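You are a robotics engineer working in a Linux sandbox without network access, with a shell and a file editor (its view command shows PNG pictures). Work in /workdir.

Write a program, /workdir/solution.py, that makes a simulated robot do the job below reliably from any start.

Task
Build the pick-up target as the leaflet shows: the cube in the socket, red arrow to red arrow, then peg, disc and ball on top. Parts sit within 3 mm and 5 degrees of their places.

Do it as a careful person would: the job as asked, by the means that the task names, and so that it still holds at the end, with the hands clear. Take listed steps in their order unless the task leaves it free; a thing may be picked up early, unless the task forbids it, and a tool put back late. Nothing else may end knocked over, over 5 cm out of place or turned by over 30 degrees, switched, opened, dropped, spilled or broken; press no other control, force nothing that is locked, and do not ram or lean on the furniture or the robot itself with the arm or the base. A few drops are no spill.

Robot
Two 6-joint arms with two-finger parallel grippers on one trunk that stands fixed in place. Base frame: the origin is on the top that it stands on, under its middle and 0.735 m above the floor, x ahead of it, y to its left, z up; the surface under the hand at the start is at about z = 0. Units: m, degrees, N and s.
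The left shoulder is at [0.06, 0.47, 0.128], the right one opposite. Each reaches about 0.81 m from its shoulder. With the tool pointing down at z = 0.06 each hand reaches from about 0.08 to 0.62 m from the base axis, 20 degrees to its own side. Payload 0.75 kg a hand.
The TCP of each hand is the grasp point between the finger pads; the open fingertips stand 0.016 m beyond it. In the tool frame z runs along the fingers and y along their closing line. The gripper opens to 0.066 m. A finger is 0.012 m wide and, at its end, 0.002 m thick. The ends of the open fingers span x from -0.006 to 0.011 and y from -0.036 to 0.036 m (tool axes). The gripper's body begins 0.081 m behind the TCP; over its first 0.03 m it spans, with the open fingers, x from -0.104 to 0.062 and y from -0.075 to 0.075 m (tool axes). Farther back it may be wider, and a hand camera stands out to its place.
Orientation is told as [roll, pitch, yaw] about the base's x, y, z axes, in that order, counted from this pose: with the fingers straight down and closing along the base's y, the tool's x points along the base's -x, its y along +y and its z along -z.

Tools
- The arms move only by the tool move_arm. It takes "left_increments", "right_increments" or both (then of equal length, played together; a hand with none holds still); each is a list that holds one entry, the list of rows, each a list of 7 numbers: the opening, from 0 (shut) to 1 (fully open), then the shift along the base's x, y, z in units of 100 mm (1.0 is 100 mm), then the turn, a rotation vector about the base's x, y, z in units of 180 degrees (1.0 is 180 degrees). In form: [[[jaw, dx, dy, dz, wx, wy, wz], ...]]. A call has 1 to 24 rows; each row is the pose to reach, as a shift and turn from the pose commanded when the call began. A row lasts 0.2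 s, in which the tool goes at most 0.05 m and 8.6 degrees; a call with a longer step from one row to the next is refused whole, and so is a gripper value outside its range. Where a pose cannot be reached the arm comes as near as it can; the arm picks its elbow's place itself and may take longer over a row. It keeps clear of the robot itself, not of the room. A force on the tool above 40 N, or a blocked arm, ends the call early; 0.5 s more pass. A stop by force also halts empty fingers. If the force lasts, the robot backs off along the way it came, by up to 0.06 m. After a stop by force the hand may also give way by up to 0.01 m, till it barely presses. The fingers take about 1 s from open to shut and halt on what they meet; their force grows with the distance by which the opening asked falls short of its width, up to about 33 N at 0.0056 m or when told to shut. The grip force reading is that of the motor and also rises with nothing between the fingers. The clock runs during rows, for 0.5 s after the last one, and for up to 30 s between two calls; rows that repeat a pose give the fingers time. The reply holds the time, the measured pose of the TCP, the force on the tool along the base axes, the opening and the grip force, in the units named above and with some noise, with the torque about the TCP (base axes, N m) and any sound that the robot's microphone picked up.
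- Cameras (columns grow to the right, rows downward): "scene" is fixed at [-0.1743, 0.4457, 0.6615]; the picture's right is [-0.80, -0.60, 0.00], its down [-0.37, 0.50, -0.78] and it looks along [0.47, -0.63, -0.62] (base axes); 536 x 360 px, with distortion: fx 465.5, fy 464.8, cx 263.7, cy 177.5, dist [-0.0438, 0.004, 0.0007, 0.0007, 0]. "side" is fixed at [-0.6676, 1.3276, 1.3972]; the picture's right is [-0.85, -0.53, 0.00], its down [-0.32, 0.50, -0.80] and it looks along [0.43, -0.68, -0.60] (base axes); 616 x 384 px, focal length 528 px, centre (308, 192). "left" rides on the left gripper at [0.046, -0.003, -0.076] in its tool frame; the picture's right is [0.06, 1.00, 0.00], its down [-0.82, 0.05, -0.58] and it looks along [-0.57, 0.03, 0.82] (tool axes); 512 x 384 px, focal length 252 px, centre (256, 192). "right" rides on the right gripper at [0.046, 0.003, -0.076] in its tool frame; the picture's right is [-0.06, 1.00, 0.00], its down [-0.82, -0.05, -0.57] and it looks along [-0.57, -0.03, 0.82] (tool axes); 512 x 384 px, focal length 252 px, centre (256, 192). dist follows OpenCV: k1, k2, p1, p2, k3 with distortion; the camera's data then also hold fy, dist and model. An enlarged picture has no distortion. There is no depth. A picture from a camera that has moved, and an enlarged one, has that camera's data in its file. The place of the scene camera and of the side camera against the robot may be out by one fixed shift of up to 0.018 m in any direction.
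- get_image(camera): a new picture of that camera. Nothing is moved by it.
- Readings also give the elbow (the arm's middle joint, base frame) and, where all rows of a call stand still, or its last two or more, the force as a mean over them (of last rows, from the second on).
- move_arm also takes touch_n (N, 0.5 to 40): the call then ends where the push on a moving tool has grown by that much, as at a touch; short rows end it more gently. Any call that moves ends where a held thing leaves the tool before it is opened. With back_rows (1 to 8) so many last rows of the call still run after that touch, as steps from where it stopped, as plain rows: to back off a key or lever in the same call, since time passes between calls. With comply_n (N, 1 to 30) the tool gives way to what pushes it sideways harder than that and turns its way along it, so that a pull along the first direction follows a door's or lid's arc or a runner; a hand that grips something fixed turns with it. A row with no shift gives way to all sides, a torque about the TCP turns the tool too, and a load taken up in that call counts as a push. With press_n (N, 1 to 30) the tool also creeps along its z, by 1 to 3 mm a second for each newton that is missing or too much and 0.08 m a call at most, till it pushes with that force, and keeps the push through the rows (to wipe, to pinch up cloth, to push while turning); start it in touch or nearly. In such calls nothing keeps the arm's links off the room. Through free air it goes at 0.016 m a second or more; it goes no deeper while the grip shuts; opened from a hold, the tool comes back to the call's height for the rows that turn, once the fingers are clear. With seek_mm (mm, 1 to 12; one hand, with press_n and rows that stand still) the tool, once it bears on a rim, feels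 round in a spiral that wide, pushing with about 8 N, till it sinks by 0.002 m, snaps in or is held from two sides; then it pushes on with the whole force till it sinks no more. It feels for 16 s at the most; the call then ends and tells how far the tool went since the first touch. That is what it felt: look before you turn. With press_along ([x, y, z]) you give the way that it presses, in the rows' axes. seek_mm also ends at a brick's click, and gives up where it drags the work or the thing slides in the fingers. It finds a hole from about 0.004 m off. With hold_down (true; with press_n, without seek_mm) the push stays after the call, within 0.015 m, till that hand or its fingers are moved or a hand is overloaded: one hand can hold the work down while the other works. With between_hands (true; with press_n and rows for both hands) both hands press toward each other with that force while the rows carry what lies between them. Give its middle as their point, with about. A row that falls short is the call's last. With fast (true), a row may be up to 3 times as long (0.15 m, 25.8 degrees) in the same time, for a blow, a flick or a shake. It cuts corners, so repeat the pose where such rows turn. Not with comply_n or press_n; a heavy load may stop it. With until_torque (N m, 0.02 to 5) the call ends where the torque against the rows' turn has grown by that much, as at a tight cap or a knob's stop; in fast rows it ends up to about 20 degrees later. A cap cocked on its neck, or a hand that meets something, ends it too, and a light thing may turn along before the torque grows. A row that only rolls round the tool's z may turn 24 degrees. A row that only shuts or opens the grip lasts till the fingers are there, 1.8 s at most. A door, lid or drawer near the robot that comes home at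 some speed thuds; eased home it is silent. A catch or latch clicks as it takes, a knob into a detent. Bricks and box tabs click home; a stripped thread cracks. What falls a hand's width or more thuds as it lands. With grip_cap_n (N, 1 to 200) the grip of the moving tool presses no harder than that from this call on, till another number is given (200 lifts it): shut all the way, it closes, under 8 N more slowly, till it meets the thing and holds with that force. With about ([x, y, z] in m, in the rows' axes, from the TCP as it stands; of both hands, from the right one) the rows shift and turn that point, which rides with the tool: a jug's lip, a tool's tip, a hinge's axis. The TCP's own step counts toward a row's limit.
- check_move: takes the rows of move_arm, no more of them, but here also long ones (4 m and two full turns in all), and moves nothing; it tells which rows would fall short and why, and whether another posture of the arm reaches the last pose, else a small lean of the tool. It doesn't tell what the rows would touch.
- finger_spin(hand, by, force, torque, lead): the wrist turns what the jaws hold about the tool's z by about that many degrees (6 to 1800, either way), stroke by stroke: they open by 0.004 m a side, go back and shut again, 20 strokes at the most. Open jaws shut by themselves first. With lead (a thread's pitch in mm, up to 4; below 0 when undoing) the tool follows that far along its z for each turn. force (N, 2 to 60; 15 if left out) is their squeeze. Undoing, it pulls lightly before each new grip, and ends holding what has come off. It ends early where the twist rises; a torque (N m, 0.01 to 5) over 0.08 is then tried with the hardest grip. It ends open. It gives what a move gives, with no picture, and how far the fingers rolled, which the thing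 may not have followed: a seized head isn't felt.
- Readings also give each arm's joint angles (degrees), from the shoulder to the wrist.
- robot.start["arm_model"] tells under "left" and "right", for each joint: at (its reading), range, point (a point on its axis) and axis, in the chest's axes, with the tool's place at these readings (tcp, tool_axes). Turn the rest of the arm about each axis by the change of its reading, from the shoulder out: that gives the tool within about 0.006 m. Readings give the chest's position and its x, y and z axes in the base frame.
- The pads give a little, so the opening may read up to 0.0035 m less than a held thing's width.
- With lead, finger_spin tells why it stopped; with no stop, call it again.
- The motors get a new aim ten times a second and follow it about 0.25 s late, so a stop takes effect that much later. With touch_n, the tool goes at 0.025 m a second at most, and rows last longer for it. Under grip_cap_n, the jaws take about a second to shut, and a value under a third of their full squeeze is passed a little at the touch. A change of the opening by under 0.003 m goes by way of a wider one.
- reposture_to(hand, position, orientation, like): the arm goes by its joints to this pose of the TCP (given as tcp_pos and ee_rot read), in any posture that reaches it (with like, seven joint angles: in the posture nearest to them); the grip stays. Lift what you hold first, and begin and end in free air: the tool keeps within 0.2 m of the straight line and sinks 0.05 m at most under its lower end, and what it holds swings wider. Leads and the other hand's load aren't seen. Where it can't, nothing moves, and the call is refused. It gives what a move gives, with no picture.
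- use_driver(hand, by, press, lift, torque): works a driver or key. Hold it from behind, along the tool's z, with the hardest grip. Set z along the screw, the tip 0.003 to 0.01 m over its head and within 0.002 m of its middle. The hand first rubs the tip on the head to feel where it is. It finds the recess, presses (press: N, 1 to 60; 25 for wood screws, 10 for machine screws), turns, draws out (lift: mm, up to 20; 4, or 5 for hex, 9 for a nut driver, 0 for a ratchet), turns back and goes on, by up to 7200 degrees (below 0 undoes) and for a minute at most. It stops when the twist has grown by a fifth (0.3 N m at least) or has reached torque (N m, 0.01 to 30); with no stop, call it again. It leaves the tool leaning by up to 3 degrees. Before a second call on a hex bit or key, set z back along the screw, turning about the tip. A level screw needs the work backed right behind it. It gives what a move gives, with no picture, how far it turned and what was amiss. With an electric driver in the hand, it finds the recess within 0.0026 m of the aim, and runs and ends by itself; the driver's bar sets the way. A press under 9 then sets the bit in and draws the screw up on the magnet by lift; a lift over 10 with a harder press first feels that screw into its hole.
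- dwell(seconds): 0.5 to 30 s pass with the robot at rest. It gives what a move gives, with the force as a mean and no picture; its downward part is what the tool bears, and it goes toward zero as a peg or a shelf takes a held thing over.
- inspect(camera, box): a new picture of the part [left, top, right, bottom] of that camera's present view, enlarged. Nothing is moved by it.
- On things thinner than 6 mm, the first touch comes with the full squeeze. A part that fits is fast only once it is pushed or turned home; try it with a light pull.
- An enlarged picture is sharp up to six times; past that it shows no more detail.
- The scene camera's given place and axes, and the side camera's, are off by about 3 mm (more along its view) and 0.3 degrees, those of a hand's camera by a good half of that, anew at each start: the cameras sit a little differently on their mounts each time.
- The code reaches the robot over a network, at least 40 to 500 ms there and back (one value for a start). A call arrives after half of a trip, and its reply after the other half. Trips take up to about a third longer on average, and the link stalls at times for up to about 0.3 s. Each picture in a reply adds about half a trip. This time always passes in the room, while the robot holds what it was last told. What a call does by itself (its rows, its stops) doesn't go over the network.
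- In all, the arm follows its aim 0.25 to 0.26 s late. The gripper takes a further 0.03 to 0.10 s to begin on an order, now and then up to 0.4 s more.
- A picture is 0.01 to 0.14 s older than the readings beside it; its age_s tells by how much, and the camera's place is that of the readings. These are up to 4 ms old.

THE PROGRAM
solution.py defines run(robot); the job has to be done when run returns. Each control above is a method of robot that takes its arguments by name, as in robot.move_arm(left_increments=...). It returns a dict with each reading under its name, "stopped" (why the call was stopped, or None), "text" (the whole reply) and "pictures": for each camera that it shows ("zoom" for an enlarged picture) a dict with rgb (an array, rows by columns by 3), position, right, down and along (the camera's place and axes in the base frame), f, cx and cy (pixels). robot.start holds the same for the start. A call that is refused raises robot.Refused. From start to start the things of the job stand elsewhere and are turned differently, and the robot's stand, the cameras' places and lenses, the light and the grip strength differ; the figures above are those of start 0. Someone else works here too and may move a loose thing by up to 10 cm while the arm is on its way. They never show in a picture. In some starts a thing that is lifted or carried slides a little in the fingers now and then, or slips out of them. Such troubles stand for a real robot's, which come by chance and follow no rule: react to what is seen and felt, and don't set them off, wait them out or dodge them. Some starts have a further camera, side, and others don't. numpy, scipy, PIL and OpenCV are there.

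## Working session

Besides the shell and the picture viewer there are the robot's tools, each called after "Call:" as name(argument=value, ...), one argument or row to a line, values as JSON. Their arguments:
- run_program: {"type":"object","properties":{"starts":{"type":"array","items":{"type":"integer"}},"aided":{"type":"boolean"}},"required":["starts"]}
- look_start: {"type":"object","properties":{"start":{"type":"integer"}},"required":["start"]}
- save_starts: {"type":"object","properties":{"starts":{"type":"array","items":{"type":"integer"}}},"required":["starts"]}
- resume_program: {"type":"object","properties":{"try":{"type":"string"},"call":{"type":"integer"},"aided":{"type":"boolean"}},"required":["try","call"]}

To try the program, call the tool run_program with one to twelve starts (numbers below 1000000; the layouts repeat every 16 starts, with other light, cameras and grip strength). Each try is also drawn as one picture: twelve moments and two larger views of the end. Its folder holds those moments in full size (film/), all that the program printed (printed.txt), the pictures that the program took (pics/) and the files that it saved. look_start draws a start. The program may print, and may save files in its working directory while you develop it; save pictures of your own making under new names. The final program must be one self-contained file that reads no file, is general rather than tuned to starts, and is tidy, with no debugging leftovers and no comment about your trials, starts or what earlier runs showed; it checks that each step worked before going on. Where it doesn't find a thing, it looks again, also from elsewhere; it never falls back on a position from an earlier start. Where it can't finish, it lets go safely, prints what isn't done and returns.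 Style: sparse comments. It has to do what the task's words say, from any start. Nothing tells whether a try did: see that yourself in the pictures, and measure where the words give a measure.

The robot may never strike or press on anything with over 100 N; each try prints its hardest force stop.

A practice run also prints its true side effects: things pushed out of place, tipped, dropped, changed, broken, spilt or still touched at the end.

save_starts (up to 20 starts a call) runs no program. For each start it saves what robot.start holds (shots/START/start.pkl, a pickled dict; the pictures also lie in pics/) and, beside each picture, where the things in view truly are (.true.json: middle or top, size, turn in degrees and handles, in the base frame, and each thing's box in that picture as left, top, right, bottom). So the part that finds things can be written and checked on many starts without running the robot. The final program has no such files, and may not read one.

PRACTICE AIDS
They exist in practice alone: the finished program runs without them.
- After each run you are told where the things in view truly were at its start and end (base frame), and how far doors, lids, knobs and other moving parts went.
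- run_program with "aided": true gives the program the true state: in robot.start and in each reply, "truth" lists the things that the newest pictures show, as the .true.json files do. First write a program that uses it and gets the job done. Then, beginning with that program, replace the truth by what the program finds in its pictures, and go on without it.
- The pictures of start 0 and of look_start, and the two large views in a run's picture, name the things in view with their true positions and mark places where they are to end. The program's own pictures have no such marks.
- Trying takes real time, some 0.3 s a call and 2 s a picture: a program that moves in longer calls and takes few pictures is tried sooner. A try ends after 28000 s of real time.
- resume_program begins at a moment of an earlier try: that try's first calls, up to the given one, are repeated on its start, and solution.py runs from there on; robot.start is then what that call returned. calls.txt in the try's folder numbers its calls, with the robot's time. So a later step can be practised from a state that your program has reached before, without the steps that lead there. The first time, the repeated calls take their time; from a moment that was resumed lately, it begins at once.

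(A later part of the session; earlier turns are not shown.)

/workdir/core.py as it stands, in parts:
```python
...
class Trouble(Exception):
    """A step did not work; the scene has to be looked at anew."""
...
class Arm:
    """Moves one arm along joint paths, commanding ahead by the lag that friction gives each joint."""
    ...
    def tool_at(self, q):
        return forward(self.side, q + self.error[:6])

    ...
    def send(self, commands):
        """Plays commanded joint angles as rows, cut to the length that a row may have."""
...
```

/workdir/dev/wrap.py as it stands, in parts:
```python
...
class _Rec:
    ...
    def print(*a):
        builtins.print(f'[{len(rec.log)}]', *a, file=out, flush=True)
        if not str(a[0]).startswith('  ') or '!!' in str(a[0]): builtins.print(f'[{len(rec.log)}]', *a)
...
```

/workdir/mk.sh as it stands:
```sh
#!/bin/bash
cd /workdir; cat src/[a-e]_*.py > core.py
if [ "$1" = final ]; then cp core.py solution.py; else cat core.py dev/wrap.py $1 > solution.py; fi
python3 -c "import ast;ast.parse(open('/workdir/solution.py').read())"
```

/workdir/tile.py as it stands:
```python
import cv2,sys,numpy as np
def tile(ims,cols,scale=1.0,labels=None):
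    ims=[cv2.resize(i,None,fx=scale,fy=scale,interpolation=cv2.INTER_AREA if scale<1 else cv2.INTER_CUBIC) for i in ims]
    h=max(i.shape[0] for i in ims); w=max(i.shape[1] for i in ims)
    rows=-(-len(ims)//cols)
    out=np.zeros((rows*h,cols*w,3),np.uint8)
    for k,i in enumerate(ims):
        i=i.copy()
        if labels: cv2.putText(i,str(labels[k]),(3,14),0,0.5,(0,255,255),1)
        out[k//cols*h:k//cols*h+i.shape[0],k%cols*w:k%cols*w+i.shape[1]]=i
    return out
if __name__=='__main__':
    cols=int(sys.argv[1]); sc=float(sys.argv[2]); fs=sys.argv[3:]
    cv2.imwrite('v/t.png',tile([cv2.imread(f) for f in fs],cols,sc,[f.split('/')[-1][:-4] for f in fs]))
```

Call:
run_program(
  starts=[16,27,28,29,30,31,32,33,34,35,36,37],
  aided=true,
)

```text
start 16: the program ran to its end; ended at 256 s after 177 calls; force stops 0; side effects: none; picture: runs/016_start16/film.png
truly, at the start (base frame, m): drilled cube middle [0.341, -0.151, 0.025], turned 102.0 degrees; round peg middle [0.255, -0.212, 0.048], turned 90.0 degrees; cup disc middle [0.126, 0.076, 0.013], turned 90.0 degrees; hard ball middle [0.258, -0.153, 0.025], turned -176.0 degrees; leaflet middle [0.496, -0.056, 0.133], turned -93.0 degrees; tennis ball middle [0.565, -0.45, 0.033], turned -90.0 degrees; clipboard middle [0.365, -0.57, 0.009], turned -93.0 degrees
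truly, at the end (base frame, m): drilled cube middle [0.245, -0.05, 0.033], turned -90.0 degrees; round peg middle [0.245, -0.051, 0.07], turned 95.0 degrees; cup disc middle [0.245, -0.05, 0.109], turned 73.0 degrees; hard ball middle [0.245, -0.05, 0.143], turned -175.0 degrees; clipboard middle [0.365, -0.57, 0.009], turned -93.0 degrees; camera middle [0.535, 0.45, 0.044], turned -65.0 degrees; tennis ball middle [0.565, -0.45, 0.033], turned -90.0 degrees; leaflet middle [0.496, -0.056, 0.133], turned -93.0 degrees
[53] plan cube right cost 0.4 tilt 8 
[85] plan peg right cost 0.0 tilt 8 
[115] plan disc right cost 0.2 tilt 8 
[150] plan ball right cost 0.3 tilt 0 
[177] Cube, peg, disc and ball sit in their places.
[177] cpu 15 sim 254.9

start 27: the program ran to its end; ended at 210 s after 179 calls; force stops 0; side effects: none; picture: runs/016_start27/film.png
truly, at the start (base frame, m): drilled cube middle [0.337, -0.117, 0.025], turned -163.0 degrees; round peg middle [0.255, -0.262, 0.048], turned 90.0 degrees; cup disc middle [0.244, -0.006, 0.013], turned 55.0 degrees; hard ball middle [0.235, -0.418, 0.025], turned 88.0 degrees; camera middle [0.535, 0.4, 0.044], turned -65.0 degrees; clipboard middle [0.365, -0.62, 0.009], turned -93.0 degrees; tennis ball middle [0.565, -0.5, 0.033], turned -90.0 degrees; leaflet middle [0.486, -0.112, 0.133], turned -92.0 degrees
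truly, at the end (base frame, m): drilled cube middle [0.245, -0.1, 0.033], turned -90.0 degrees; round peg middle [0.245, -0.099, 0.07], turned 105.0 degrees; cup disc middle [0.245, -0.099, 0.109], turned 51.0 degrees; hard ball middle [0.245, -0.099, 0.143], turned 147.0 degrees; camera middle [0.535, 0.4, 0.044], turned -65.0 degrees; tennis ball middle [0.565, -0.5, 0.033], turned -90.0 degrees; clipboard middle [0.365, -0.62, 0.009], turned -93.0 degrees; leaflet middle [0.486, -0.112, 0.133], turned -92.0 degrees
[55] plan cube right cost 0.2 tilt 8 
[86] plan peg right cost 0.0 tilt 8 
[115] plan disc right cost 0.1 tilt 8 
[151] plan ball right cost 0.2 tilt 0 
[179] Cube, peg, disc and ball sit in their places.
[179] cpu 15 sim 209.6

start 28: the program ran to its end; ended at 218 s after 187 calls; force stops 0; side effects: none; picture: runs/016_start28/film.png
truly, at the start (base frame, m): drilled cube middle [0.29, 0.007, 0.025], turned -170.0 degrees; round peg middle [0.305, -0.262, 0.048], turned 90.0 degrees; cup disc middle [0.256, 0.253, 0.013], turned -92.0 degrees; hard ball middle [0.236, -0.083, 0.033], turned 41.0 degrees; leaflet middle [0.464, -0.092, 0.133], turned -96.0 degrees; camera middle [0.585, 0.4, 0.044], turned -65.0 degrees
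truly, at the end (base frame, m): drilled cube middle [0.295, -0.1, 0.033], turned -90.0 degrees; round peg middle [0.295, -0.101, 0.07], turned 101.0 degrees; cup disc middle [0.295, -0.101, 0.109], turned 8.0 degrees; hard ball middle [0.295, -0.101, 0.143], turned -61.0 degrees; clipboard middle [0.415, -0.62, 0.009], turned -93.0 degrees; camera middle [0.585, 0.4, 0.044], turned -65.0 degrees; tennis ball middle [0.615, -0.5, 0.033], turned -90.0 degrees; leaflet middle [0.464, -0.092, 0.133], turned -96.0 degrees
[58] plan cube right cost 0.4 tilt 8 
[89] plan peg right cost 0.0 tilt 8 
[123] plan disc left cost 1.3 tilt 22 
[157] plan ball right cost 0.9 tilt 30 
[187] Cube, peg, disc and ball sit in their places.
[187] cpu 16 sim 218.1

start 29: the program ran to its end; ended at 205 s after 177 calls; force stops 0; side effects: none; picture: runs/016_start29/film.png
truly, at the start (base frame, m): drilled cube middle [0.251, 0.241, 0.025], turned -94.0 degrees; round peg middle [0.255, -0.062, 0.048], turned 90.0 degrees; cup disc middle [0.221, 0.308, 0.013], turned -93.0 degrees; hard ball middle [0.235, 0.16, 0.033], turned -4.0 degrees; clipboard middle [0.365, -0.42, 0.009], turned -93.0 degrees; tennis ball middle [0.565, -0.3, 0.033], turned -90.0 degrees; leaflet middle [0.433, 0.127, 0.133], turned -94.0 degrees; camera middle [0.535, 0.6, 0.044], turned -65.0 degrees
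truly, at the end (base frame, m): drilled cube middle [0.245, 0.1, 0.033], turned -90.0 degrees; round peg middle [0.245, 0.1, 0.07], turned 104.0 degrees; cup disc middle [0.246, 0.1, 0.109], turned -110.0 degrees; hard ball middle [0.246, 0.099, 0.143], turned 28.0 degrees; clipboard middle [0.365, -0.42, 0.009], turned -93.0 degrees; camera middle [0.535, 0.6, 0.044], turned -65.0 degrees; tennis ball middle [0.565, -0.3, 0.033], turned -90.0 degrees; leaflet middle [0.433, 0.127, 0.133], turned -94.0 degrees
[51] plan cube left cost 0.1 tilt 8 
[81] plan peg left cost 0.2 tilt 8 
[119] plan disc left cost 0.2 tilt 8 
[150] plan ball left cost 1.7 tilt 30 
[177] Cube, peg, disc and ball sit in their places.
[177] cpu 14 sim 204.3

start 30: the program ran to its end; ended at 279 s after 179 calls; force stops 0; side effects: none; picture: runs/016_start30/film.png
truly, at the start (base frame, m): drilled cube middle [0.345, -0.045, 0.025], turned -25.0 degrees; round peg middle [0.255, -0.112, 0.048], turned 90.0 degrees; cup disc middle [0.306, 0.2, 0.013], turned 46.0 degrees; hard ball middle [0.387, -0.192, 0.025], turned -60.0 degrees; leaflet middle [0.502, 0.065, 0.133], turned -90.0 degrees; tennis ball middle [0.565, -0.35, 0.033], turned -90.0 degrees; clipboard middle [0.365, -0.47, 0.009], turned -93.0 degrees
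truly, at the end (base frame, m): drilled cube middle [0.245, 0.05, 0.033], turned -90.0 degrees; round peg middle [0.245, 0.051, 0.07], turned 103.0 degrees; cup disc middle [0.245, 0.051, 0.109], turned 32.0 degrees; hard ball middle [0.245, 0.051, 0.143], turned -59.0 degrees; clipboard middle [0.365, -0.47, 0.009], turned -93.0 degrees; camera middle [0.535, 0.55, 0.044], turned -65.0 degrees; tennis ball middle [0.565, -0.35, 0.033], turned -90.0 degrees; leaflet middle [0.502, 0.065, 0.133], turned -90.0 degrees
[53] plan cube right cost 0.2 tilt 8 
[88] plan peg right cost 0.1 tilt 8 
[118] plan disc left cost 0.0 tilt 8 
[150] plan ball right cost 0.6 tilt 8 
[179] Cube, peg, disc and ball sit in their places.
[179] cpu 16 sim 278.6

start 31: the program ran to its end; ended at 212 s after 185 calls; force stops 0; side effects: none; picture: runs/016_start31/film.png
truly, at the start (base frame, m): drilled cube middle [0.264, 0.214, 0.025], turned -39.0 degrees; round peg middle [0.305, -0.062, 0.048], turned 90.0 degrees; cup disc middle [0.074, 0.199, 0.013], turned 53.0 degrees; hard ball middle [0.344, -0.189, 0.025], turned 55.0 degrees; leaflet middle [0.471, 0.123, 0.133], turned -85.0 degrees; tennis ball middle [0.615, -0.3, 0.033], turned -90.0 degrees; clipboard middle [0.415, -0.42, 0.009], turned -93.0 degrees
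truly, at the end (base frame, m): drilled cube middle [0.295, 0.1, 0.033], turned -90.0 degrees; round peg middle [0.296, 0.1, 0.07], turned 98.0 degrees; cup disc middle [0.296, 0.1, 0.109], turned 87.0 degrees; hard ball middle [0.296, 0.1, 0.143], turned 74.0 degrees; clipboard middle [0.415, -0.42, 0.009], turned -93.0 degrees; camera middle [0.585, 0.6, 0.044], turned -65.0 degrees; tennis ball middle [0.615, -0.3, 0.033], turned -90.0 degrees; leaflet middle [0.471, 0.123, 0.133], turned -85.0 degrees
[53] plan cube left cost 0.1 tilt 8 
[71] lower cube [ 2.26 -3.28  1.41] [-4.   6.9 10.9]
[90] plan peg left cost 0.2 tilt 15 
[125] plan disc left cost 0.1 tilt 8 
[157] plan ball right cost 1.1 tilt 0 
[185] Cube, peg, disc and ball sit in their places.
[185] cpu 15 sim 211.7

start 32: the program ran to its end; ended at 245 s after 189 calls; force stops 0; side effects: none; picture: runs/016_start32/film.png
truly, at the start (base frame, m): drilled cube middle [0.341, -0.151, 0.025], turned 102.0 degrees; round peg middle [0.255, -0.212, 0.048], turned 90.0 degrees; cup disc middle [0.126, 0.077, 0.013], turned 90.0 degrees; hard ball middle [0.258, -0.153, 0.025], turned -176.0 degrees; leaflet middle [0.496, -0.056, 0.133], turned -93.0 degrees; tennis ball middle [0.565, -0.45, 0.033], turned -90.0 degrees; clipboard middle [0.365, -0.57, 0.009], turned -93.0 degrees
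truly, at the end (base frame, m): drilled cube middle [0.246, -0.049, 0.033], turned -90.0 degrees; round peg middle [0.245, -0.05, 0.07], turned 111.0 degrees; cup disc middle [0.246, -0.049, 0.109], turned 101.0 degrees; hard ball middle [0.246, -0.049, 0.143], turned -160.0 degrees; clipboard middle [0.365, -0.57, 0.009], turned -93.0 degrees; camera middle [0.535, 0.45, 0.044], turned -65.0 degrees; tennis ball middle [0.565, -0.45, 0.033], turned -90.0 degrees; leaflet middle [0.496, -0.056, 0.133], turned -93.0 degrees
[53] plan cube right cost 0.4 tilt 8 
[92] plan peg right cost 0.0 tilt 8 
[126] plan disc right cost 0.1 tilt 8 
[160] plan ball right cost 0.3 tilt 8 
[189] Cube, peg, disc and ball sit in their places.
[189] cpu 15 sim 244.9

start 33: the program ran to its end; ended at 261 s after 196 calls; force stops 0; side effects: none; picture: runs/016_start33/film.png
truly, at the start (base frame, m): drilled cube middle [0.16, 0.293, 0.025], turned -87.0 degrees; round peg middle [0.205, -0.162, 0.048], turned 90.0 degrees; cup disc middle [0.165, 0.143, 0.013], turned 131.0 degrees; hard ball middle [0.226, -0.066, 0.033], turned 145.0 degrees; leaflet middle [0.437, -0.08, 0.133], turned -94.0 degrees; camera middle [0.485, 0.5, 0.044], turned -65.0 degrees
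truly, at the end (base frame, m): drilled cube middle [0.195, 0.0, 0.033], turned -90.0 degrees; round peg middle [0.195, 0.0, 0.07], turned 91.0 degrees; cup disc middle [0.195, 0.0, 0.109], turned 132.0 degrees; hard ball middle [0.195, 0.0, 0.143], turned 147.0 degrees; camera middle [0.485, 0.5, 0.044], turned -65.0 degrees; clipboard middle [0.315, -0.52, 0.009], turned -93.0 degrees; tennis ball middle [0.515, -0.4, 0.033], turned -90.0 degrees; leaflet middle [0.437, -0.08, 0.133], turned -94.0 degrees
[53] plan cube left cost 0.1 tilt 8 
[92] plan peg right cost 0.0 tilt 8 
[111] lower peg [0.95 1.34 0.89] [-0.7 -2.5  5.4]
[132] plan disc left cost 0.0 tilt 8 
[163] plan ball right cost 0.5 tilt 22 
[196] Cube, peg, disc and ball sit in their places.
[196] cpu 16 sim 260.6

start 34: the program ran to its end; ended at 270 s after 188 calls; force stops 0; side effects: none; picture: runs/016_start34/film.png
truly, at the start (base frame, m): drilled cube middle [0.314, 0.329, 0.025], turned 127.0 degrees; round peg middle [0.255, -0.212, 0.048], turned 90.0 degrees; cup disc middle [0.134, 0.183, 0.013], turned -22.0 degrees; hard ball middle [0.333, -0.235, 0.025], turned -139.0 degrees; leaflet middle [0.466, 0.058, 0.133], turned -89.0 degrees; camera middle [0.535, 0.45, 0.044], turned -65.0 degrees; tennis ball middle [0.565, -0.45, 0.033], turned -90.0 degrees
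truly, at the end (base frame, m): drilled cube middle [0.246, -0.05, 0.033], turned -90.0 degrees; round peg middle [0.245, -0.05, 0.07], turned 104.0 degrees; cup disc middle [0.245, -0.05, 0.109], turned -19.0 degrees; hard ball middle [0.245, -0.05, 0.143], turned -108.0 degrees; clipboard middle [0.365, -0.57, 0.009], turned -93.0 degrees; camera middle [0.535, 0.45, 0.044], turned -65.0 degrees; tennis ball middle [0.565, -0.45, 0.033], turned -90.0 degrees; leaflet middle [0.466, 0.058, 0.133], turned -89.0 degrees
[55] plan cube left cost 0.6 tilt 8 
[88] plan peg right cost 0.1 tilt 8 
[119] plan disc left cost 0.1 tilt 8 
[141] lower disc [ 0.51 -2.49  1.19] [ 0.4 -0.8  5. ]
[160] plan ball right cost 0.3 tilt 8 
[188] Cube, peg, disc and ball sit in their places.
[188] cpu 14 sim 269.0

start 35: the program ran to its end; ended at 244 s after 196 calls; force stops 0; side effects: none; picture: runs/016_start35/film.png
truly, at the start (base frame, m): drilled cube middle [0.18, -0.083, 0.025], turned -178.0 degrees; round peg middle [0.355, -0.212, 0.048], turned 90.0 degrees; cup disc middle [0.516, 0.295, 0.013], turned 172.0 degrees; hard ball middle [0.326, 0.005, 0.033], turned -158.0 degrees; leaflet middle [0.574, -0.143, 0.133], turned -79.0 degrees
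truly, at the end (base frame, m): drilled cube middle [0.345, -0.05, 0.033], turned -90.0 degrees; round peg middle [0.345, -0.05, 0.07], turned 111.0 degrees; cup disc middle [0.346, -0.051, 0.109], turned 134.0 degrees; hard ball middle [0.346, -0.051, 0.143], turned -143.0 degrees; clipboard middle [0.465, -0.57, 0.009], turned -93.0 degrees; camera middle [0.635, 0.45, 0.044], turned -65.0 degrees; tennis ball middle [0.665, -0.45, 0.033], turned -90.0 degrees; leaflet middle [0.574, -0.143, 0.133], turned -79.0 degrees
[56] plan cube right cost 0.2 tilt 8 
[63] The cube is not where it was; looking again
[68] plan cube right cost 0.2 tilt 8 
[98] plan peg right cost 0.0 tilt 8 
[136] plan disc left cost 0.6 tilt 22 
[169] plan ball left cost 1.1 tilt 30 
[196] Cube, peg, disc and ball sit in their places.
[196] cpu 16 sim 244.2

start 36: the program ran to its end; ended at 231 s after 183 calls; force stops 0; side effects: none; picture: runs/016_start36/film.png
truly, at the start (base frame, m): drilled cube middle [0.135, -0.026, 0.025], turned -139.0 degrees; round peg middle [0.255, -0.212, 0.048], turned 90.0 degrees; cup disc middle [0.273, -0.139, 0.013], turned -78.0 degrees; hard ball middle [0.327, -0.009, 0.025], turned -14.0 degrees; leaflet middle [0.5, -0.064, 0.133], turned -94.0 degrees; tennis ball middle [0.565, -0.45, 0.033], turned -90.0 degrees
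truly, at the end (base frame, m): drilled cube middle [0.245, -0.05, 0.033], turned -90.0 degrees; round peg middle [0.245, -0.05, 0.07], turned 104.0 degrees; cup disc middle [0.245, -0.05, 0.109], turned -73.0 degrees; hard ball middle [0.245, -0.05, 0.143], turned -13.0 degrees; clipboard middle [0.365, -0.57, 0.009], turned -93.0 degrees; camera middle [0.535, 0.45, 0.044], turned -65.0 degrees; tennis ball middle [0.565, -0.45, 0.033], turned -90.0 degrees; leaflet middle [0.5, -0.064, 0.133], turned -94.0 degrees
[53] plan cube left cost 0.2 tilt 8 
[74] lower cube [ 1.06 -0.71  0.42] [-4.7 12.4  6.5]
[92] plan peg right cost 0.0 tilt 8 
[123] plan disc right cost 0.2 tilt 0 
[156] plan ball right cost 0.3 tilt 0 
[183] Cube, peg, disc and ball sit in their places.
[183] cpu 15 sim 230.3

start 37: the program ran to its end; ended at 235 s after 184 calls; force stops 0; side effects: none; picture: runs/016_start37/film.png
truly, at the start (base frame, m): drilled cube middle [0.284, 0.254, 0.025], turned 102.0 degrees; round peg middle [0.255, -0.212, 0.048], turned 90.0 degrees; cup disc middle [0.129, -0.065, 0.013], turned 157.0 degrees; hard ball middle [0.187, -0.337, 0.025], turned -62.0 degrees; leaflet middle [0.429, -0.131, 0.133], turned -80.0 degrees; tennis ball middle [0.565, -0.45, 0.033], turned -90.0 degrees; clipboard middle [0.365, -0.57, 0.009], turned -93.0 degrees
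truly, at the end (base frame, m): drilled cube middle [0.245, -0.05, 0.033], turned -90.0 degrees; round peg middle [0.245, -0.05, 0.07], turned 132.0 degrees; cup disc middle [0.245, -0.049, 0.109], turned 130.0 degrees; hard ball middle [0.245, -0.049, 0.143], turned -33.0 degrees; clipboard middle [0.365, -0.57, 0.009], turned -93.0 degrees; camera middle [0.535, 0.45, 0.044], turned -65.0 degrees; tennis ball middle [0.565, -0.45, 0.033], turned -90.0 degrees; leaflet middle [0.429, -0.131, 0.133], turned -80.0 degrees
[60] plan cube left cost 0.5 tilt 8 
[91] plan peg right cost 0.0 tilt 8 
[124] plan disc right cost 0.0 tilt 8 
[155] plan ball right cost 0.2 tilt 0 
[184] Cube, peg, disc and ball sit in their places.
[184] cpu 15 sim 235.0
```

```bash
cd /workdir && cat > dev/drop.py <<'E'


# ---- development: lets go of a part in mid carry
_DROP = ['cube']
_rng = np.random.default_rng()
def _install():
    todo = [_DROP[_rng.integers(len(_DROP))]]
    old = Arm.follow
    def follow(s, path, free=True):
        if todo and s.load == todo[0] and len(path) > 6 and np.linalg.norm((s.tool_at(path[-1]) - s.tool)[:2, 3]) > 0.03:
            name = todo.pop(); k = int(np.clip(_rng.uniform(*_WHERE) * len(path), 1, len(path) - 1))
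            old(s, path[:k], False)
            print('DROP', name, k, len(path), (s.tool @ s.in_hand)[:3, 3] * 1000)
            s.load = None; s.opening = min(s.width + 0.012, 0.066)
            old(s, path[k:k + 3], False)
            s.opening = 0.0; s.send([s.command] * 2)
            raise Trouble(f"the {name} slipped out of the fingers")
        return old(s, path, free)
    Arm.follow = follow
_WHERE = (0.45, 0.95)
_install()
E
./mk.sh dev/drop.py
```

```text
(no output)
```

Call:
run_program(
  starts=[38,39,40,41,42,43,44,45],
  aided=true,
)

```text
start 38: the program ran to its end; ended at 343 s after 262 calls; force stops 0; side effects: none; picture: runs/017_start38/film.png
truly, at the start (base frame, m): drilled cube middle [0.274, 0.252, 0.025], turned 66.0 degrees; round peg middle [0.205, -0.262, 0.048], turned 90.0 degrees; cup disc middle [0.272, -0.206, 0.013], turned -20.0 degrees; hard ball middle [0.173, -0.188, 0.025], turned 11.0 degrees; camera middle [0.485, 0.4, 0.044], turned -65.0 degrees; leaflet middle [0.441, -0.18, 0.133], turned -92.0 degrees; tennis ball middle [0.515, -0.5, 0.033], turned -90.0 degrees; clipboard middle [0.315, -0.62, 0.009], turned -93.0 degrees
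truly, at the end (base frame, m): drilled cube middle [0.195, -0.1, 0.033], turned -90.0 degrees; round peg middle [0.195, -0.1, 0.07], turned 102.0 degrees; cup disc middle [0.195, -0.1, 0.109], turned -4.0 degrees; hard ball middle [0.195, -0.1, 0.143], turned 163.0 degrees; camera middle [0.485, 0.4, 0.044], turned -65.0 degrees; tennis ball middle [0.515, -0.5, 0.033], turned -90.0 degrees; clipboard middle [0.315, -0.62, 0.009], turned -93.0 degrees; leaflet middle [0.441, -0.18, 0.133], turned -92.0 degrees
[53] plan cube left cost 0.6 tilt 8 
[57] The cube is not where it was; looking again
[62] plan cube left cost 0.6 tilt 8 
[72] DROP cube 17 28 [231.47  11.52  92.24]
[74] The cube slipped out of the fingers; looking again
[82] plan cube left cost 8.7 tilt 0 to [190.   141.26  25.  ] tilt 90.0 hd 180.0
[104] plan cube left cost 5.0 tilt 40 to [130.   161.26  25.  ] tilt 0.0 hd 30.0
[129] plan cube left cost 0.2 tilt 8 
[150] lower cube [-0.55 -2.17  0.29] [-2.3 10.5  7.7]
[171] plan peg right cost 0.0 tilt 8 
[202] plan disc right cost 0.0 tilt 8 
[234] plan ball right cost 0.7 tilt 10 
[262] Cube, peg, disc and ball sit in their places.
[262] cpu 37 sim 343.2

start 39: the program ran to its end; ended at 348 s after 227 calls; force stops 0; side effects: none; picture: runs/017_start39/film.png
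truly, at the start (base frame, m): drilled cube middle [0.078, 0.188, 0.025], turned 66.0 degrees; round peg middle [0.205, -0.112, 0.048], turned 90.0 degrees; cup disc middle [0.202, 0.285, 0.013], turned -112.0 degrees; hard ball middle [0.119, -0.091, 0.025], turned 137.0 degrees; clipboard middle [0.315, -0.47, 0.009], turned -93.0 degrees; tennis ball middle [0.515, -0.35, 0.033], turned -90.0 degrees; leaflet middle [0.417, 0.147, 0.133], turned -85.0 degrees; camera middle [0.485, 0.55, 0.044], turned -65.0 degrees
truly, at the end (base frame, m): drilled cube middle [0.195, 0.05, 0.033], turned -90.0 degrees; round peg middle [0.195, 0.05, 0.07], turned 102.0 degrees; cup disc middle [0.195, 0.05, 0.109], turned -143.0 degrees; hard ball middle [0.195, 0.05, 0.143], turned 137.0 degrees; clipboard middle [0.315, -0.47, 0.009], turned -93.0 degrees; camera middle [0.485, 0.55, 0.044], turned -65.0 degrees; tennis ball middle [0.515, -0.35, 0.033], turned -90.0 degrees; leaflet middle [0.417, 0.147, 0.133], turned -85.0 degrees
[51] plan cube left cost 0.5 tilt 8 
[55] The cube is not where it was; looking again
[60] plan cube left cost 0.5 tilt 8 
[70]    !! stopped in row 8 (left hand): the held thing left the tool; the commanded pose is now the measured one []
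[70] The cube slipped out of the fingers; looking again
[78] plan cube left cost 0.5 tilt 8 
[88]    !! stopped in row 10 (left hand): the held thing left the tool; the commanded pose is now the measured one []
[88] The cube slipped out of the fingers; looking again
[96] plan cube left cost 0.5 tilt 0 
[129] plan peg right cost 0.0 tilt 8 
[159] plan disc left cost 0.1 tilt 8 
[179] lower disc [ 1.59 -3.01  1.55] [-2.2  6.8  4.5]
[198] plan ball left cost 0.3 tilt 8 
[227] Cube, peg, disc and ball sit in their places.
[227] cpu 18 sim 346.9

start 40: the program ran to its end; ended at 312 s after 239 calls; force stops 0; side effects: none; picture: runs/017_start40/film.png
truly, at the start (base frame, m): drilled cube middle [0.162, 0.189, 0.025], turned 94.0 degrees; round peg middle [0.255, -0.212, 0.048], turned 90.0 degrees; cup disc middle [0.247, 0.195, 0.013], turned -7.0 degrees; hard ball middle [0.318, -0.159, 0.025], turned 150.0 degrees; leaflet middle [0.48, -0.076, 0.133], turned -93.0 degrees; camera middle [0.535, 0.45, 0.044], turned -65.0 degrees; tennis ball middle [0.565, -0.45, 0.033], turned -90.0 degrees
truly, at the end (base frame, m): drilled cube middle [0.245, -0.05, 0.033], turned -90.0 degrees; round peg middle [0.245, -0.05, 0.07], turned 103.0 degrees; cup disc middle [0.246, -0.05, 0.109], turned -22.0 degrees; hard ball middle [0.246, -0.05, 0.143], turned 179.0 degrees; clipboard middle [0.365, -0.57, 0.009], turned -93.0 degrees; camera middle [0.535, 0.45, 0.044], turned -65.0 degrees; tennis ball middle [0.565, -0.45, 0.033], turned -90.0 degrees; leaflet middle [0.48, -0.076, 0.133], turned -93.0 degrees
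[52] plan cube left cost 0.5 tilt 8 
[63] DROP cube 16 31 [218.07  49.18  86.21]
[65] The cube slipped out of the fingers; looking again
[73] plan cube left cost 8.8 tilt 0 to [170.   108.25  25.  ] tilt 90.0 hd 0.0
[95] plan cube left cost 5.1 tilt 50 to [130.   248.25  25.  ] tilt 0.0 hd -60.0
[120] plan cube left cost 0.2 tilt 8 
[150] plan peg right cost 0.0 tilt 8 
[182] plan disc left cost 0.2 tilt 8 
[212] plan ball right cost 0.2 tilt 0 
[239] Cube, peg, disc and ball sit in their places.
[239] cpu 37 sim 311.8

start 41: the program ran to its end; ended at 315 s after 249 calls; force stops 0; side effects: none; picture: runs/017_start41/film.png
truly, at the start (base frame, m): drilled cube middle [0.181, 0.118, 0.025], turned -147.0 degrees; round peg middle [0.305, -0.162, 0.048], turned 90.0 degrees; cup disc middle [0.326, 0.129, 0.013], turned 110.0 degrees; hard ball middle [0.314, -0.103, 0.025], turned -17.0 degrees; leaflet middle [0.55, 0.007, 0.133], turned -89.0 degrees; tennis ball middle [0.615, -0.4, 0.033], turned -90.0 degrees; clipboard middle [0.415, -0.52, 0.009], turned -93.0 degrees
truly, at the end (base frame, m): drilled cube middle [0.295, 0.0, 0.033], turned 90.0 degrees; round peg middle [0.295, 0.0, 0.07], turned 104.0 degrees; cup disc middle [0.295, 0.0, 0.109], turned 97.0 degrees; hard ball middle [0.295, 0.0, 0.143], turned -17.0 degrees; clipboard middle [0.415, -0.52, 0.009], turned -93.0 degrees; camera middle [0.585, 0.5, 0.044], turned -65.0 degrees; tennis ball middle [0.615, -0.4, 0.033], turned -90.0 degrees
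[53] plan cube left cost 0.4 tilt 8 
[63] DROP cube 17 24 [258.32  28.43  84.07]
[65] The cube slipped out of the fingers; looking again
[73] plan cube left cost 10.7 tilt 40 to [210.   199.91  25.  ] tilt 90.0 hd -60.0
[98] plan cube left cost 5.5 tilt 50 to [210.   199.91  25.  ] tilt 0.0 hd -150.0
[121] plan cube left cost 0.0 tilt 8 
[125] The cube is not where it was; looking again
[130] plan cube left cost 0.4 tilt 8 
[161] plan peg right cost 0.0 tilt 8 
[192] plan disc left cost 0.0 tilt 8 
[222] plan ball right cost 0.3 tilt 0 
[249] Cube, peg, disc and ball sit in their places.
[249] cpu 38 sim 314.7

start 42: the program ran to its end; ended at 452 s after 422 calls; force stops 0; side effects: none; picture: runs/017_start42/film.png
truly, at the start (base frame, m): drilled cube middle [0.278, 0.145, 0.025], turned 174.0 degrees; round peg middle [0.205, -0.212, 0.048], turned 90.0 degrees; cup disc middle [0.182, 0.132, 0.013], turned -136.0 degrees; hard ball middle [0.292, -0.248, 0.025], turned -149.0 degrees; leaflet middle [0.461, -0.025, 0.133], turned -89.0 degrees; tennis ball middle [0.515, -0.45, 0.033], turned -90.0 degrees; camera middle [0.485, 0.45, 0.044], turned -65.0 degrees
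truly, at the end (base frame, m): drilled cube middle [0.194, -0.045, 0.047], turned -85.0 degrees; round peg middle [0.205, -0.212, 0.048], turned 90.0 degrees; cup disc middle [0.182, 0.132, 0.013], turned -136.0 degrees; hard ball middle [0.292, -0.248, 0.025], turned -149.0 degrees; camera middle [0.485, 0.45, 0.044], turned -65.0 degrees; tennis ball middle [0.515, -0.45, 0.033], turned -90.0 degrees; clipboard middle [0.315, -0.57, 0.009], turned -93.0 degrees
[53] plan cube left cost 0.2 tilt 8 
[57] The cube is not where it was; looking again
[62] plan cube left cost 0.2 tilt 8 
[72] DROP cube 16 20 [213.05 -29.28  81.44]
[74] The cube slipped out of the fingers; looking again
[93] No way is found to take the cube; looking again
[110] No way is found to take the cube; looking again
[122] No way is found to take the cube; looking again
[140] No way is found to take the cube; looking again
[157] No way is found to take the cube; looking again
[169] No way is found to take the cube; looking again
[187] No way is found to take the cube; looking again
[204] No way is found to take the cube; looking again
[216] No way is found to take the cube; looking again
[234] No way is found to take the cube; looking again
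[251] No way is found to take the cube; looking again
[263] No way is found to take the cube; looking again
[281] No way is found to take the cube; looking again
[298] No way is found to take the cube; looking again
[310] No way is found to take the cube; looking again
[328] No way is found to take the cube; looking again
[345] No way is found to take the cube; looking again
[357] No way is found to take the cube; looking again
[375] No way is found to take the cube; looking again
[392] No way is found to take the cube; looking again
[404] No way is found to take the cube; looking again
[422] No way is found to take the cube; looking again
[422] Not done: the cube is not in its place, the peg is not in its place, the disc is not in its place, the ball is not in its place
[422] cpu 136 sim 438.8

start 43: the program ran to its end; ended at 331 s after 221 calls; force stops 0; side effects: none; picture: runs/017_start43/film.png
truly, at the start (base frame, m): drilled cube middle [0.337, -0.117, 0.025], turned -163.0 degrees; round peg middle [0.255, -0.262, 0.048], turned 90.0 degrees; cup disc middle [0.244, -0.006, 0.013], turned 55.0 degrees; hard ball middle [0.235, -0.418, 0.025], turned 88.0 degrees; camera middle [0.535, 0.4, 0.044], turned -65.0 degrees; clipboard middle [0.365, -0.62, 0.009], turned -93.0 degrees; tennis ball middle [0.565, -0.5, 0.033], turned -90.0 degrees; leaflet middle [0.486, -0.112, 0.133], turned -92.0 degrees
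truly, at the end (base frame, m): drilled cube middle [0.245, -0.1, 0.033], turned -90.0 degrees; round peg middle [0.245, -0.1, 0.07], turned 114.0 degrees; cup disc middle [0.245, -0.1, 0.109], turned 60.0 degrees; hard ball middle [0.245, -0.1, 0.143], turned 148.0 degrees; camera middle [0.535, 0.4, 0.044], turned -65.0 degrees; tennis ball middle [0.565, -0.5, 0.033], turned -90.0 degrees; clipboard middle [0.365, -0.62, 0.009], turned -93.0 degrees; leaflet middle [0.486, -0.112, 0.133], turned -92.0 degrees
[56] plan cube right cost 0.1 tilt 8 
[66] DROP cube 14 16 [ 254.15 -102.56   79.34]
[68] The cube slipped out of the fingers; looking again
[90] seated cube False [-5.33 -4.78 11.2 ]
[94] seated cube False [-5.27 -3.56 11.09]
[94] plan cube right cost 2.2 tilt 17 
[125] plan peg right cost 0.0 tilt 8 
[156] plan disc right cost 0.0 tilt 8 
[192] plan ball right cost 0.2 tilt 0 
[221] Cube, peg, disc and ball sit in their places.
[221] cpu 22 sim 329.9

start 44: the program ran to its end; ended at 268 s after 198 calls; force stops 0; side effects: none; picture: runs/017_start44/film.png
truly, at the start (base frame, m): drilled cube middle [0.29, 0.007, 0.025], turned -170.0 degrees; round peg middle [0.305, -0.262, 0.048], turned 90.0 degrees; cup disc middle [0.256, 0.253, 0.013], turned -92.0 degrees; hard ball middle [0.236, -0.083, 0.033], turned 41.0 degrees; leaflet middle [0.464, -0.092, 0.133], turned -96.0 degrees; camera middle [0.585, 0.4, 0.044], turned -65.0 degrees
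truly, at the end (base frame, m): drilled cube middle [0.295, -0.1, 0.033], turned -90.0 degrees; round peg middle [0.295, -0.099, 0.07], turned 115.0 degrees; cup disc middle [0.295, -0.099, 0.109], turned 6.0 degrees; hard ball middle [0.295, -0.099, 0.143], turned -63.0 degrees; clipboard middle [0.415, -0.62, 0.009], turned -93.0 degrees; camera middle [0.585, 0.4, 0.044], turned -65.0 degrees; tennis ball middle [0.615, -0.5, 0.033], turned -90.0 degrees; leaflet middle [0.464, -0.092, 0.133], turned -96.0 degrees
[53] plan cube right cost 0.4 tilt 8 
[63] DROP cube 10 17 [285.57 -69.75  95.85]
[65] The cube slipped out of the fingers; looking again
[73] plan cube right cost 0.4 tilt 8 
[105] plan peg right cost 0.0 tilt 8 
[135] plan disc left cost 1.4 tilt 22 
[169] plan ball right cost 0.9 tilt 30 
[198] Cube, peg, disc and ball sit in their places.
[198] cpu 16 sim 267.1

start 45: the program ran to its end; ended at 283 s after 242 calls; force stops 0; side effects: none; picture: runs/017_start45/film.png
truly, at the start (base frame, m): drilled cube middle [0.251, 0.241, 0.025], turned -94.0 degrees; round peg middle [0.255, -0.062, 0.048], turned 90.0 degrees; cup disc middle [0.221, 0.308, 0.013], turned -93.0 degrees; hard ball middle [0.235, 0.16, 0.033], turned -4.0 degrees; clipboard middle [0.365, -0.42, 0.009], turned -93.0 degrees; tennis ball middle [0.565, -0.3, 0.033], turned -90.0 degrees; leaflet middle [0.433, 0.127, 0.133], turned -94.0 degrees
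truly, at the end (base frame, m): drilled cube middle [0.245, 0.1, 0.033], turned -90.0 degrees; round peg middle [0.245, 0.1, 0.07], turned 86.0 degrees; cup disc middle [0.245, 0.099, 0.109], turned -108.0 degrees; hard ball middle [0.245, 0.099, 0.143], turned 106.0 degrees; clipboard middle [0.365, -0.42, 0.009], turned -93.0 degrees; camera middle [0.535, 0.6, 0.044], turned -65.0 degrees; tennis ball middle [0.565, -0.3, 0.033], turned -90.0 degrees; leaflet middle [0.433, 0.127, 0.133], turned -94.0 degrees
[57] plan cube left cost 0.1 tilt 8 
[68] DROP cube 8 15 [198.09 183.7  134.32]
[70] The cube slipped out of the fingers; looking again
[94] plan cube left cost 6.4 tilt 52 to [110.   243.57  25.  ] tilt 0.0 hd -30.0
[119] plan cube left cost 0.1 tilt 8 
[150] plan peg left cost 0.1 tilt 8 
[181] plan disc left cost 0.0 tilt 8 
[213] plan ball left cost 0.3 tilt 8 
[242] Cube, peg, disc and ball sit in their places.
[242] cpu 33 sim 282.8
```

```bash
cd /workdir && awk -F'[][]' '$2>=65 && $2<=161' runs/017_start41/detail.txt | grep -v "scene ball\|scene peg\|scene disc\|side ball\|side peg\|side disc" | cut -c1-170; echo; awk -F'[][]' '$2>=74 && $2<=122' runs/017_start42/detail.txt | grep "cube" | cut -c1-170
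```

```text
[65] The cube slipped out of the fingers; looking again
[72]   spot scene cube (False,) 0.94 seen 1.00 marks 0.00 [216.94 128.11  25.03] tilt 179.7 hd 30.5 | true [216. 127.  25.] tilt 180 yaw -59.0
[73] plan cube left cost 10.7 tilt 40 to [210.   199.91  25.  ] tilt 90.0 hd -60.0
[75]   track left cube 0.96 seen 1.00 marks 0.00 [216.05 127.31  25.02] tilt 178.8 hd 31.2 | true [216. 127.  25.] tilt 180 yaw -59.0
[77]   track left cube 0.96 seen 1.00 marks 0.00 [216.08 127.34  25.5 ] tilt 179.0 hd 31.2 | true [216. 127.  25.] tilt 180 yaw -59.0
[80]   track left cube 0.99 seen 0.79 marks 0.00 [216.42 127.45  25.93] tilt 179.8 hd 31.4 | true [216. 127.  25.] tilt 180 yaw -59.0
[83]   load cube 0.98 w 0.0494 in [-7.25  1.01  9.19] [-40.42   0.11] [217.46 127.36  69.69] tilt 179.1 hd 31.2 | true [217. 128.  69.] tilt 180 yaw -59.0
[86]   load cube 0.98 w 0.0494 in [-5.59  1.63  8.77] [-40.81   0.82] [212.7  200.5   70.73] tilt 89.7 hd -60.0 | true [212. 202.  69.] tilt 90 yaw -115.0
[89]   pressed n 2 1.1 [ 0.4  2.4 13.6] cube off [187.7  -75.89]
[97]   track scene cube 0.81 seen 1.00 marks 0.36 [209.54 203.72  26.05] tilt 90.1 hd -61.8 | true [209. 201.  25.] tilt 90 yaw 28.0
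[98] plan cube left cost 5.5 tilt 50 to [210.   199.91  25.  ] tilt 0.0 hd -150.0
[100]   track left cube 0.78 seen 1.00 marks 0.51 [209.97 202.03  25.19] tilt 90.3 hd -61.0 | true [209. 201.  25.] tilt 90 yaw 28.0
[102]   track left cube 0.78 seen 1.00 marks 0.51 [209.94 202.25  25.37] tilt 90.3 hd -61.1 | true [209. 201.  25.] tilt 90 yaw 28.0
[104]   track left cube 0.65 seen 0.84 marks 0.52 [209.56 201.88  25.35] tilt 90.7 hd -61.5 | true [209. 201.  25.] tilt 90 yaw 28.0
[107]   load cube 0.80 w 0.0494 in [-7.17 -0.15  8.66] [38.47  0.67] [209.5  201.59  69.72] tilt 88.1 hd -61.7 | true [209. 201.  70.] tilt 90 yaw 53.0
[110]   load cube 0.83 w 0.0494 in [-7.64  1.48  7.03] [40.18  0.21] [213.54 199.69  69.58] tilt 1.7 hd -149.8 | true [214. 199.  69.] tilt 2 yaw -60.0
[113]   pressed n 2 0.9 [ 0.7 -1.3 14.1] cube off [ 53.2  281.37]
[120]   track scene cube 0.86 seen 1.00 marks 0.49 [209.49 203.82  26.65] tilt 1.0 hd -150.4 | true [210. 201.  25.] tilt 0 yaw -60.0
[121] plan cube left cost 0.0 tilt 8 
[123]   track left cube 0.84 seen 1.00 marks 0.50 [209.78 200.92  24.99] tilt 0.5 hd -150.1 | true [210. 201.  25.] tilt 0 yaw -60.0
[125]   spot left cube (False,) 0.89 seen 0.94 marks 0.97 [209.8  200.92  25.03] tilt 0.5 hd 29.9 | true [210. 201.  25.] tilt 0 yaw -60.0
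[125] The cube is not where it was; looking again
[129]   track scene cube 0.97 seen 1.00 marks 0.92 [209.37 203.91  26.77] tilt 1.0 hd 29.6 | true [210. 201.  25.] tilt 0 yaw -60.0
[130] plan cube left cost 0.4 tilt 8 
[133]   track left cube 0.88 seen 1.00 marks 0.94 [210.34 199.99  25.44] tilt 0.2 hd 29.9 | true [210. 201.  25.] tilt 0 yaw -60.0
[135]   track left cube 0.86 seen 1.00 marks 0.95 [210.5  199.8   25.62] tilt 0.2 hd 30.0 | true [210. 201.  25.] tilt 0 yaw -60.0
[137]   track left cube 0.94 seen 0.88 marks 0.95 [210.61 200.05  25.67] tilt 0.1 hd 30.0 | true [210. 201.  25.] tilt 0 yaw -60.0
[140]   load cube 0.93 w 0.0496 in [ 2.49  1.83 10.41] [-7.89 -0.11] [211.97 199.07  70.17] tilt 0.3 hd 29.9 | true [212. 200.  69.] tilt 0 yaw -61.0
[143]   load cube 0.91 w 0.0496 in [ 1.21  0.04 10.94] [-7.85 -0.03] [296.57  -1.93  73.09] tilt 0.3 hd 180.0 | true [296.  -3.  72.] tilt 1 yaw 90.0
[144]   track left plate 0.97 seen 0.32 marks 0.96 [296.93   0.43   8.16] tilt 0.5 hd -179.8
[146]   load cube 0.89 w 0.0496 in [ 1.13  0.11 10.8 ] [-7.93  0.22] [295.83   0.04  49.18] tilt 0.3 hd -179.8 | true [294.  -1.  48.] tilt 1 yaw 90.0
[147]   track left plate 0.96 seen 0.23 marks 0.95 [297.2    0.54   8.41] tilt 0.6 hd -179.8
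[148]   poise n 1 pred [-0.14  0.23] gap 2.3 q [ 68.  37.  69. -11.  71.  70.]
[149]   lower cube [-0.78  0.65 -4.09] [-1.   0.9  1. ]
[151]   pressed n 2 1.0 [-1.7  3.8  8.8] cube off [ 0.33 -0.47]
[155]   track left plate 0.96 seen 0.40 marks 0.60 [297.09   0.09   7.99] tilt 0.4 hd -179.8
[156]   track left cube 0.88 seen 0.88 marks 0.96 [296.64  -0.28  34.15] tilt 0.8 hd -179.9 | true [295.   0.  33.] tilt 0 yaw 90.0
[156]   seated cube True [-0.28 -0.42  0.  ]
[158]   track scene cube 0.93 seen 0.78 marks 0.90 [294.08   1.82  35.86] tilt 0.9 hd 179.8 | true [295.   0.  33.] tilt 0 yaw 90.0
[161] plan peg right cost 0.0 tilt 8 

[74] The cube slipped out of the fingers; looking again
[84]   spot scene cube (False,) 0.55 seen 0.54 marks 0.00 [211.05 -63.2   23.46] tilt 178.0 hd 75.4 | true [194. -45.  47.] tilt 29 yaw -85.0
[90]   spot side cube (False,) 0.52 seen 0.55 marks 0.00 [210.25 -63.15  25.43] tilt 179.3 hd -15.9 | true [194. -45.  47.] tilt 29 yaw -85.0
[92]   spot scene cube (True,) 0.96 seen 1.00 marks 0.93 [198.04 -46.07  44.98] tilt 28.6 hd -2.3 | true [194. -45.  47.] tilt 29 yaw -85.0
[93] No way is found to take the cube; looking again
[101]   spot scene cube (False,) 0.55 seen 0.54 marks 0.00 [211.22 -63.4   23.22] tilt 178.0 hd 75.4 | true [194. -45.  47.] tilt 29 yaw -85.0
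[107]   spot side cube (False,) 0.52 seen 0.59 marks 0.00 [205.47 -56.92  32.19] tilt 179.1 hd -16.2 | true [194. -45.  47.] tilt 29 yaw -85.0
[109]   spot scene cube (True,) 0.96 seen 1.00 marks 0.93 [198.08 -46.11  44.94] tilt 28.6 hd -2.3 | true [194. -45.  47.] tilt 29 yaw -85.0
[110] No way is found to take the cube; looking again
[119]   spot left cube (False,) 0.39 seen 0.53 marks 0.00 [193.98 -77.44  16.61] tilt 179.6 hd 66.9 | true [194. -45.  47.] tilt 29 yaw -85.0
[121]   spot left cube (True,) 0.92 seen 1.00 marks 0.95 [192.51 -47.53  47.22] tilt 28.5 hd -2.6 | true [194. -45.  47.] tilt 29 yaw -85.0
[122] No way is found to take the cube; looking again
```

View /workdir/runs/017_start41/film.png

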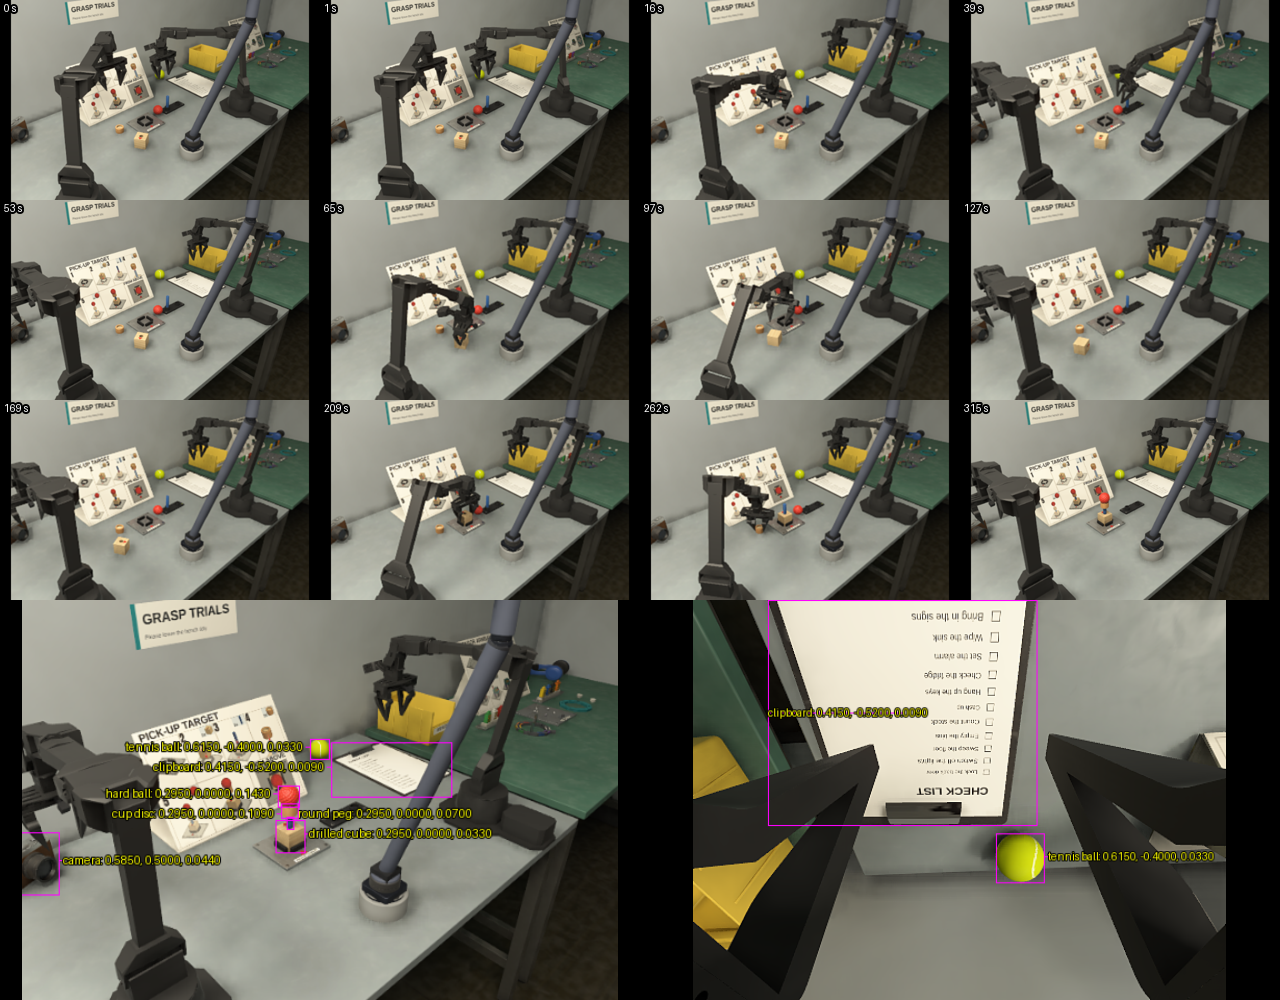

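```bash
cd /workdir && grep -h "calib" runs/*/detail.txt | awk '{for(i=1;i<=NF;i++) if($i=="hd") printf "%s ", $(i+1)}'; echo; ls -d runs/01[3-7]*| tr '\n' ' '; echo; grep "track .* plate" runs/017_start41/detail.txt | head -12 | cut -c1-120; python3 dev/ov.py 017_start41 $(grep "track .* plate" runs/017_start41/detail.txt | head -3 | sed 's/^\[\([0-9]*\)\].*/\1/') 155 156 158
```

```text
0.2 -0.3 0.5 0.5 -0.3 -0.4 0.1 -0.0 0.8 0.5 0.3 -0.1 -0.5 0.4 -0.0 -0.0 0.9 -0.5 0.3 -0.2 0.1 -0.3 0.2 -0.1 -0.7 0.5 -0.5 0.9 -0.3 0.4 0.3 0.7 0.5 1.0 -0.9 0.6 -0.3 0.1 -0.4 0.4 0.3 -1.2 -179.8 -0.7 -0.1 0.1 0.5 
runs/013_start12 runs/013_start13 runs/013_start3 runs/013_start9 runs/014_start0 runs/014_start1 runs/014_start10 runs/014_start11 runs/014_start12 runs/014_start14 runs/014_start15 runs/014_start2 runs/014_start4 runs/014_start5 runs/014_start6 runs/014_start7 runs/015_start12 runs/015_start16 runs/015_start17 runs/015_start18 runs/015_start19 runs/015_start20 runs/015_start21 runs/015_start22 runs/015_start23 runs/015_start24 runs/015_start25 runs/015_start26 runs/016_start16 runs/016_start27 runs/016_start28 runs/016_start29 runs/016_start30 runs/016_start31 runs/016_start32 runs/016_start33 runs/016_start34 runs/016_start35 runs/016_start36 runs/016_start37 runs/017_start38 runs/017_start39 runs/017_start40 runs/017_start41 runs/017_start42 runs/017_start43 runs/017_start44 runs/017_start45 
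[17]   track left plate 0.88 seen 0.98 marks 0.54 [309.38  -3.46   4.03] tilt 4.0 hd -179.1
[19]   track left plate 0.91 seen 0.90 marks 0.55 [284.44  -8.98   7.1 ] tilt 0.3 hd -179.9
[21]   track left plate 0.88 seen 0.89 marks 0.47 [285.76  -6.36   8.29] tilt 0.5 hd -179.5
[23]   track left plate 0.87 seen 0.90 marks 0.50 [289.16  -4.26   8.51] tilt 0.9 hd -179.9
[25]   track left plate 0.89 seen 0.87 marks 0.46 [287.29  -5.46   7.81] tilt 0.7 hd -180.0
[29]   track right plate 0.89 seen 0.92 marks 0.49 [298.47  -6.71   3.84] tilt 1.4 hd 176.0
[31]   track right plate 0.79 seen 0.89 marks 0.50 [301.1    1.47   7.68] tilt 1.0 hd -179.5
[33]   track right plate 0.89 seen 0.86 marks 0.52 [294.29   1.48   6.53] tilt 0.3 hd -179.8
[35]   track right plate 0.91 seen 0.99 marks 0.57 [301.25   0.8    7.81] tilt 0.9 hd -179.6
[37]   track right plate 0.83 seen 0.87 marks 0.48 [297.02  -0.29   8.22] tilt 0.4 hd -179.9
[39]   track scene plate 0.84 seen 0.91 marks 0.50 [303.61   2.99   8.38] tilt 0.5 hd 179.9
[40]   track side plate 0.86 seen 0.91 marks 0.61 [298.69  18.     1.33] tilt 0.3 hd -179.8
```

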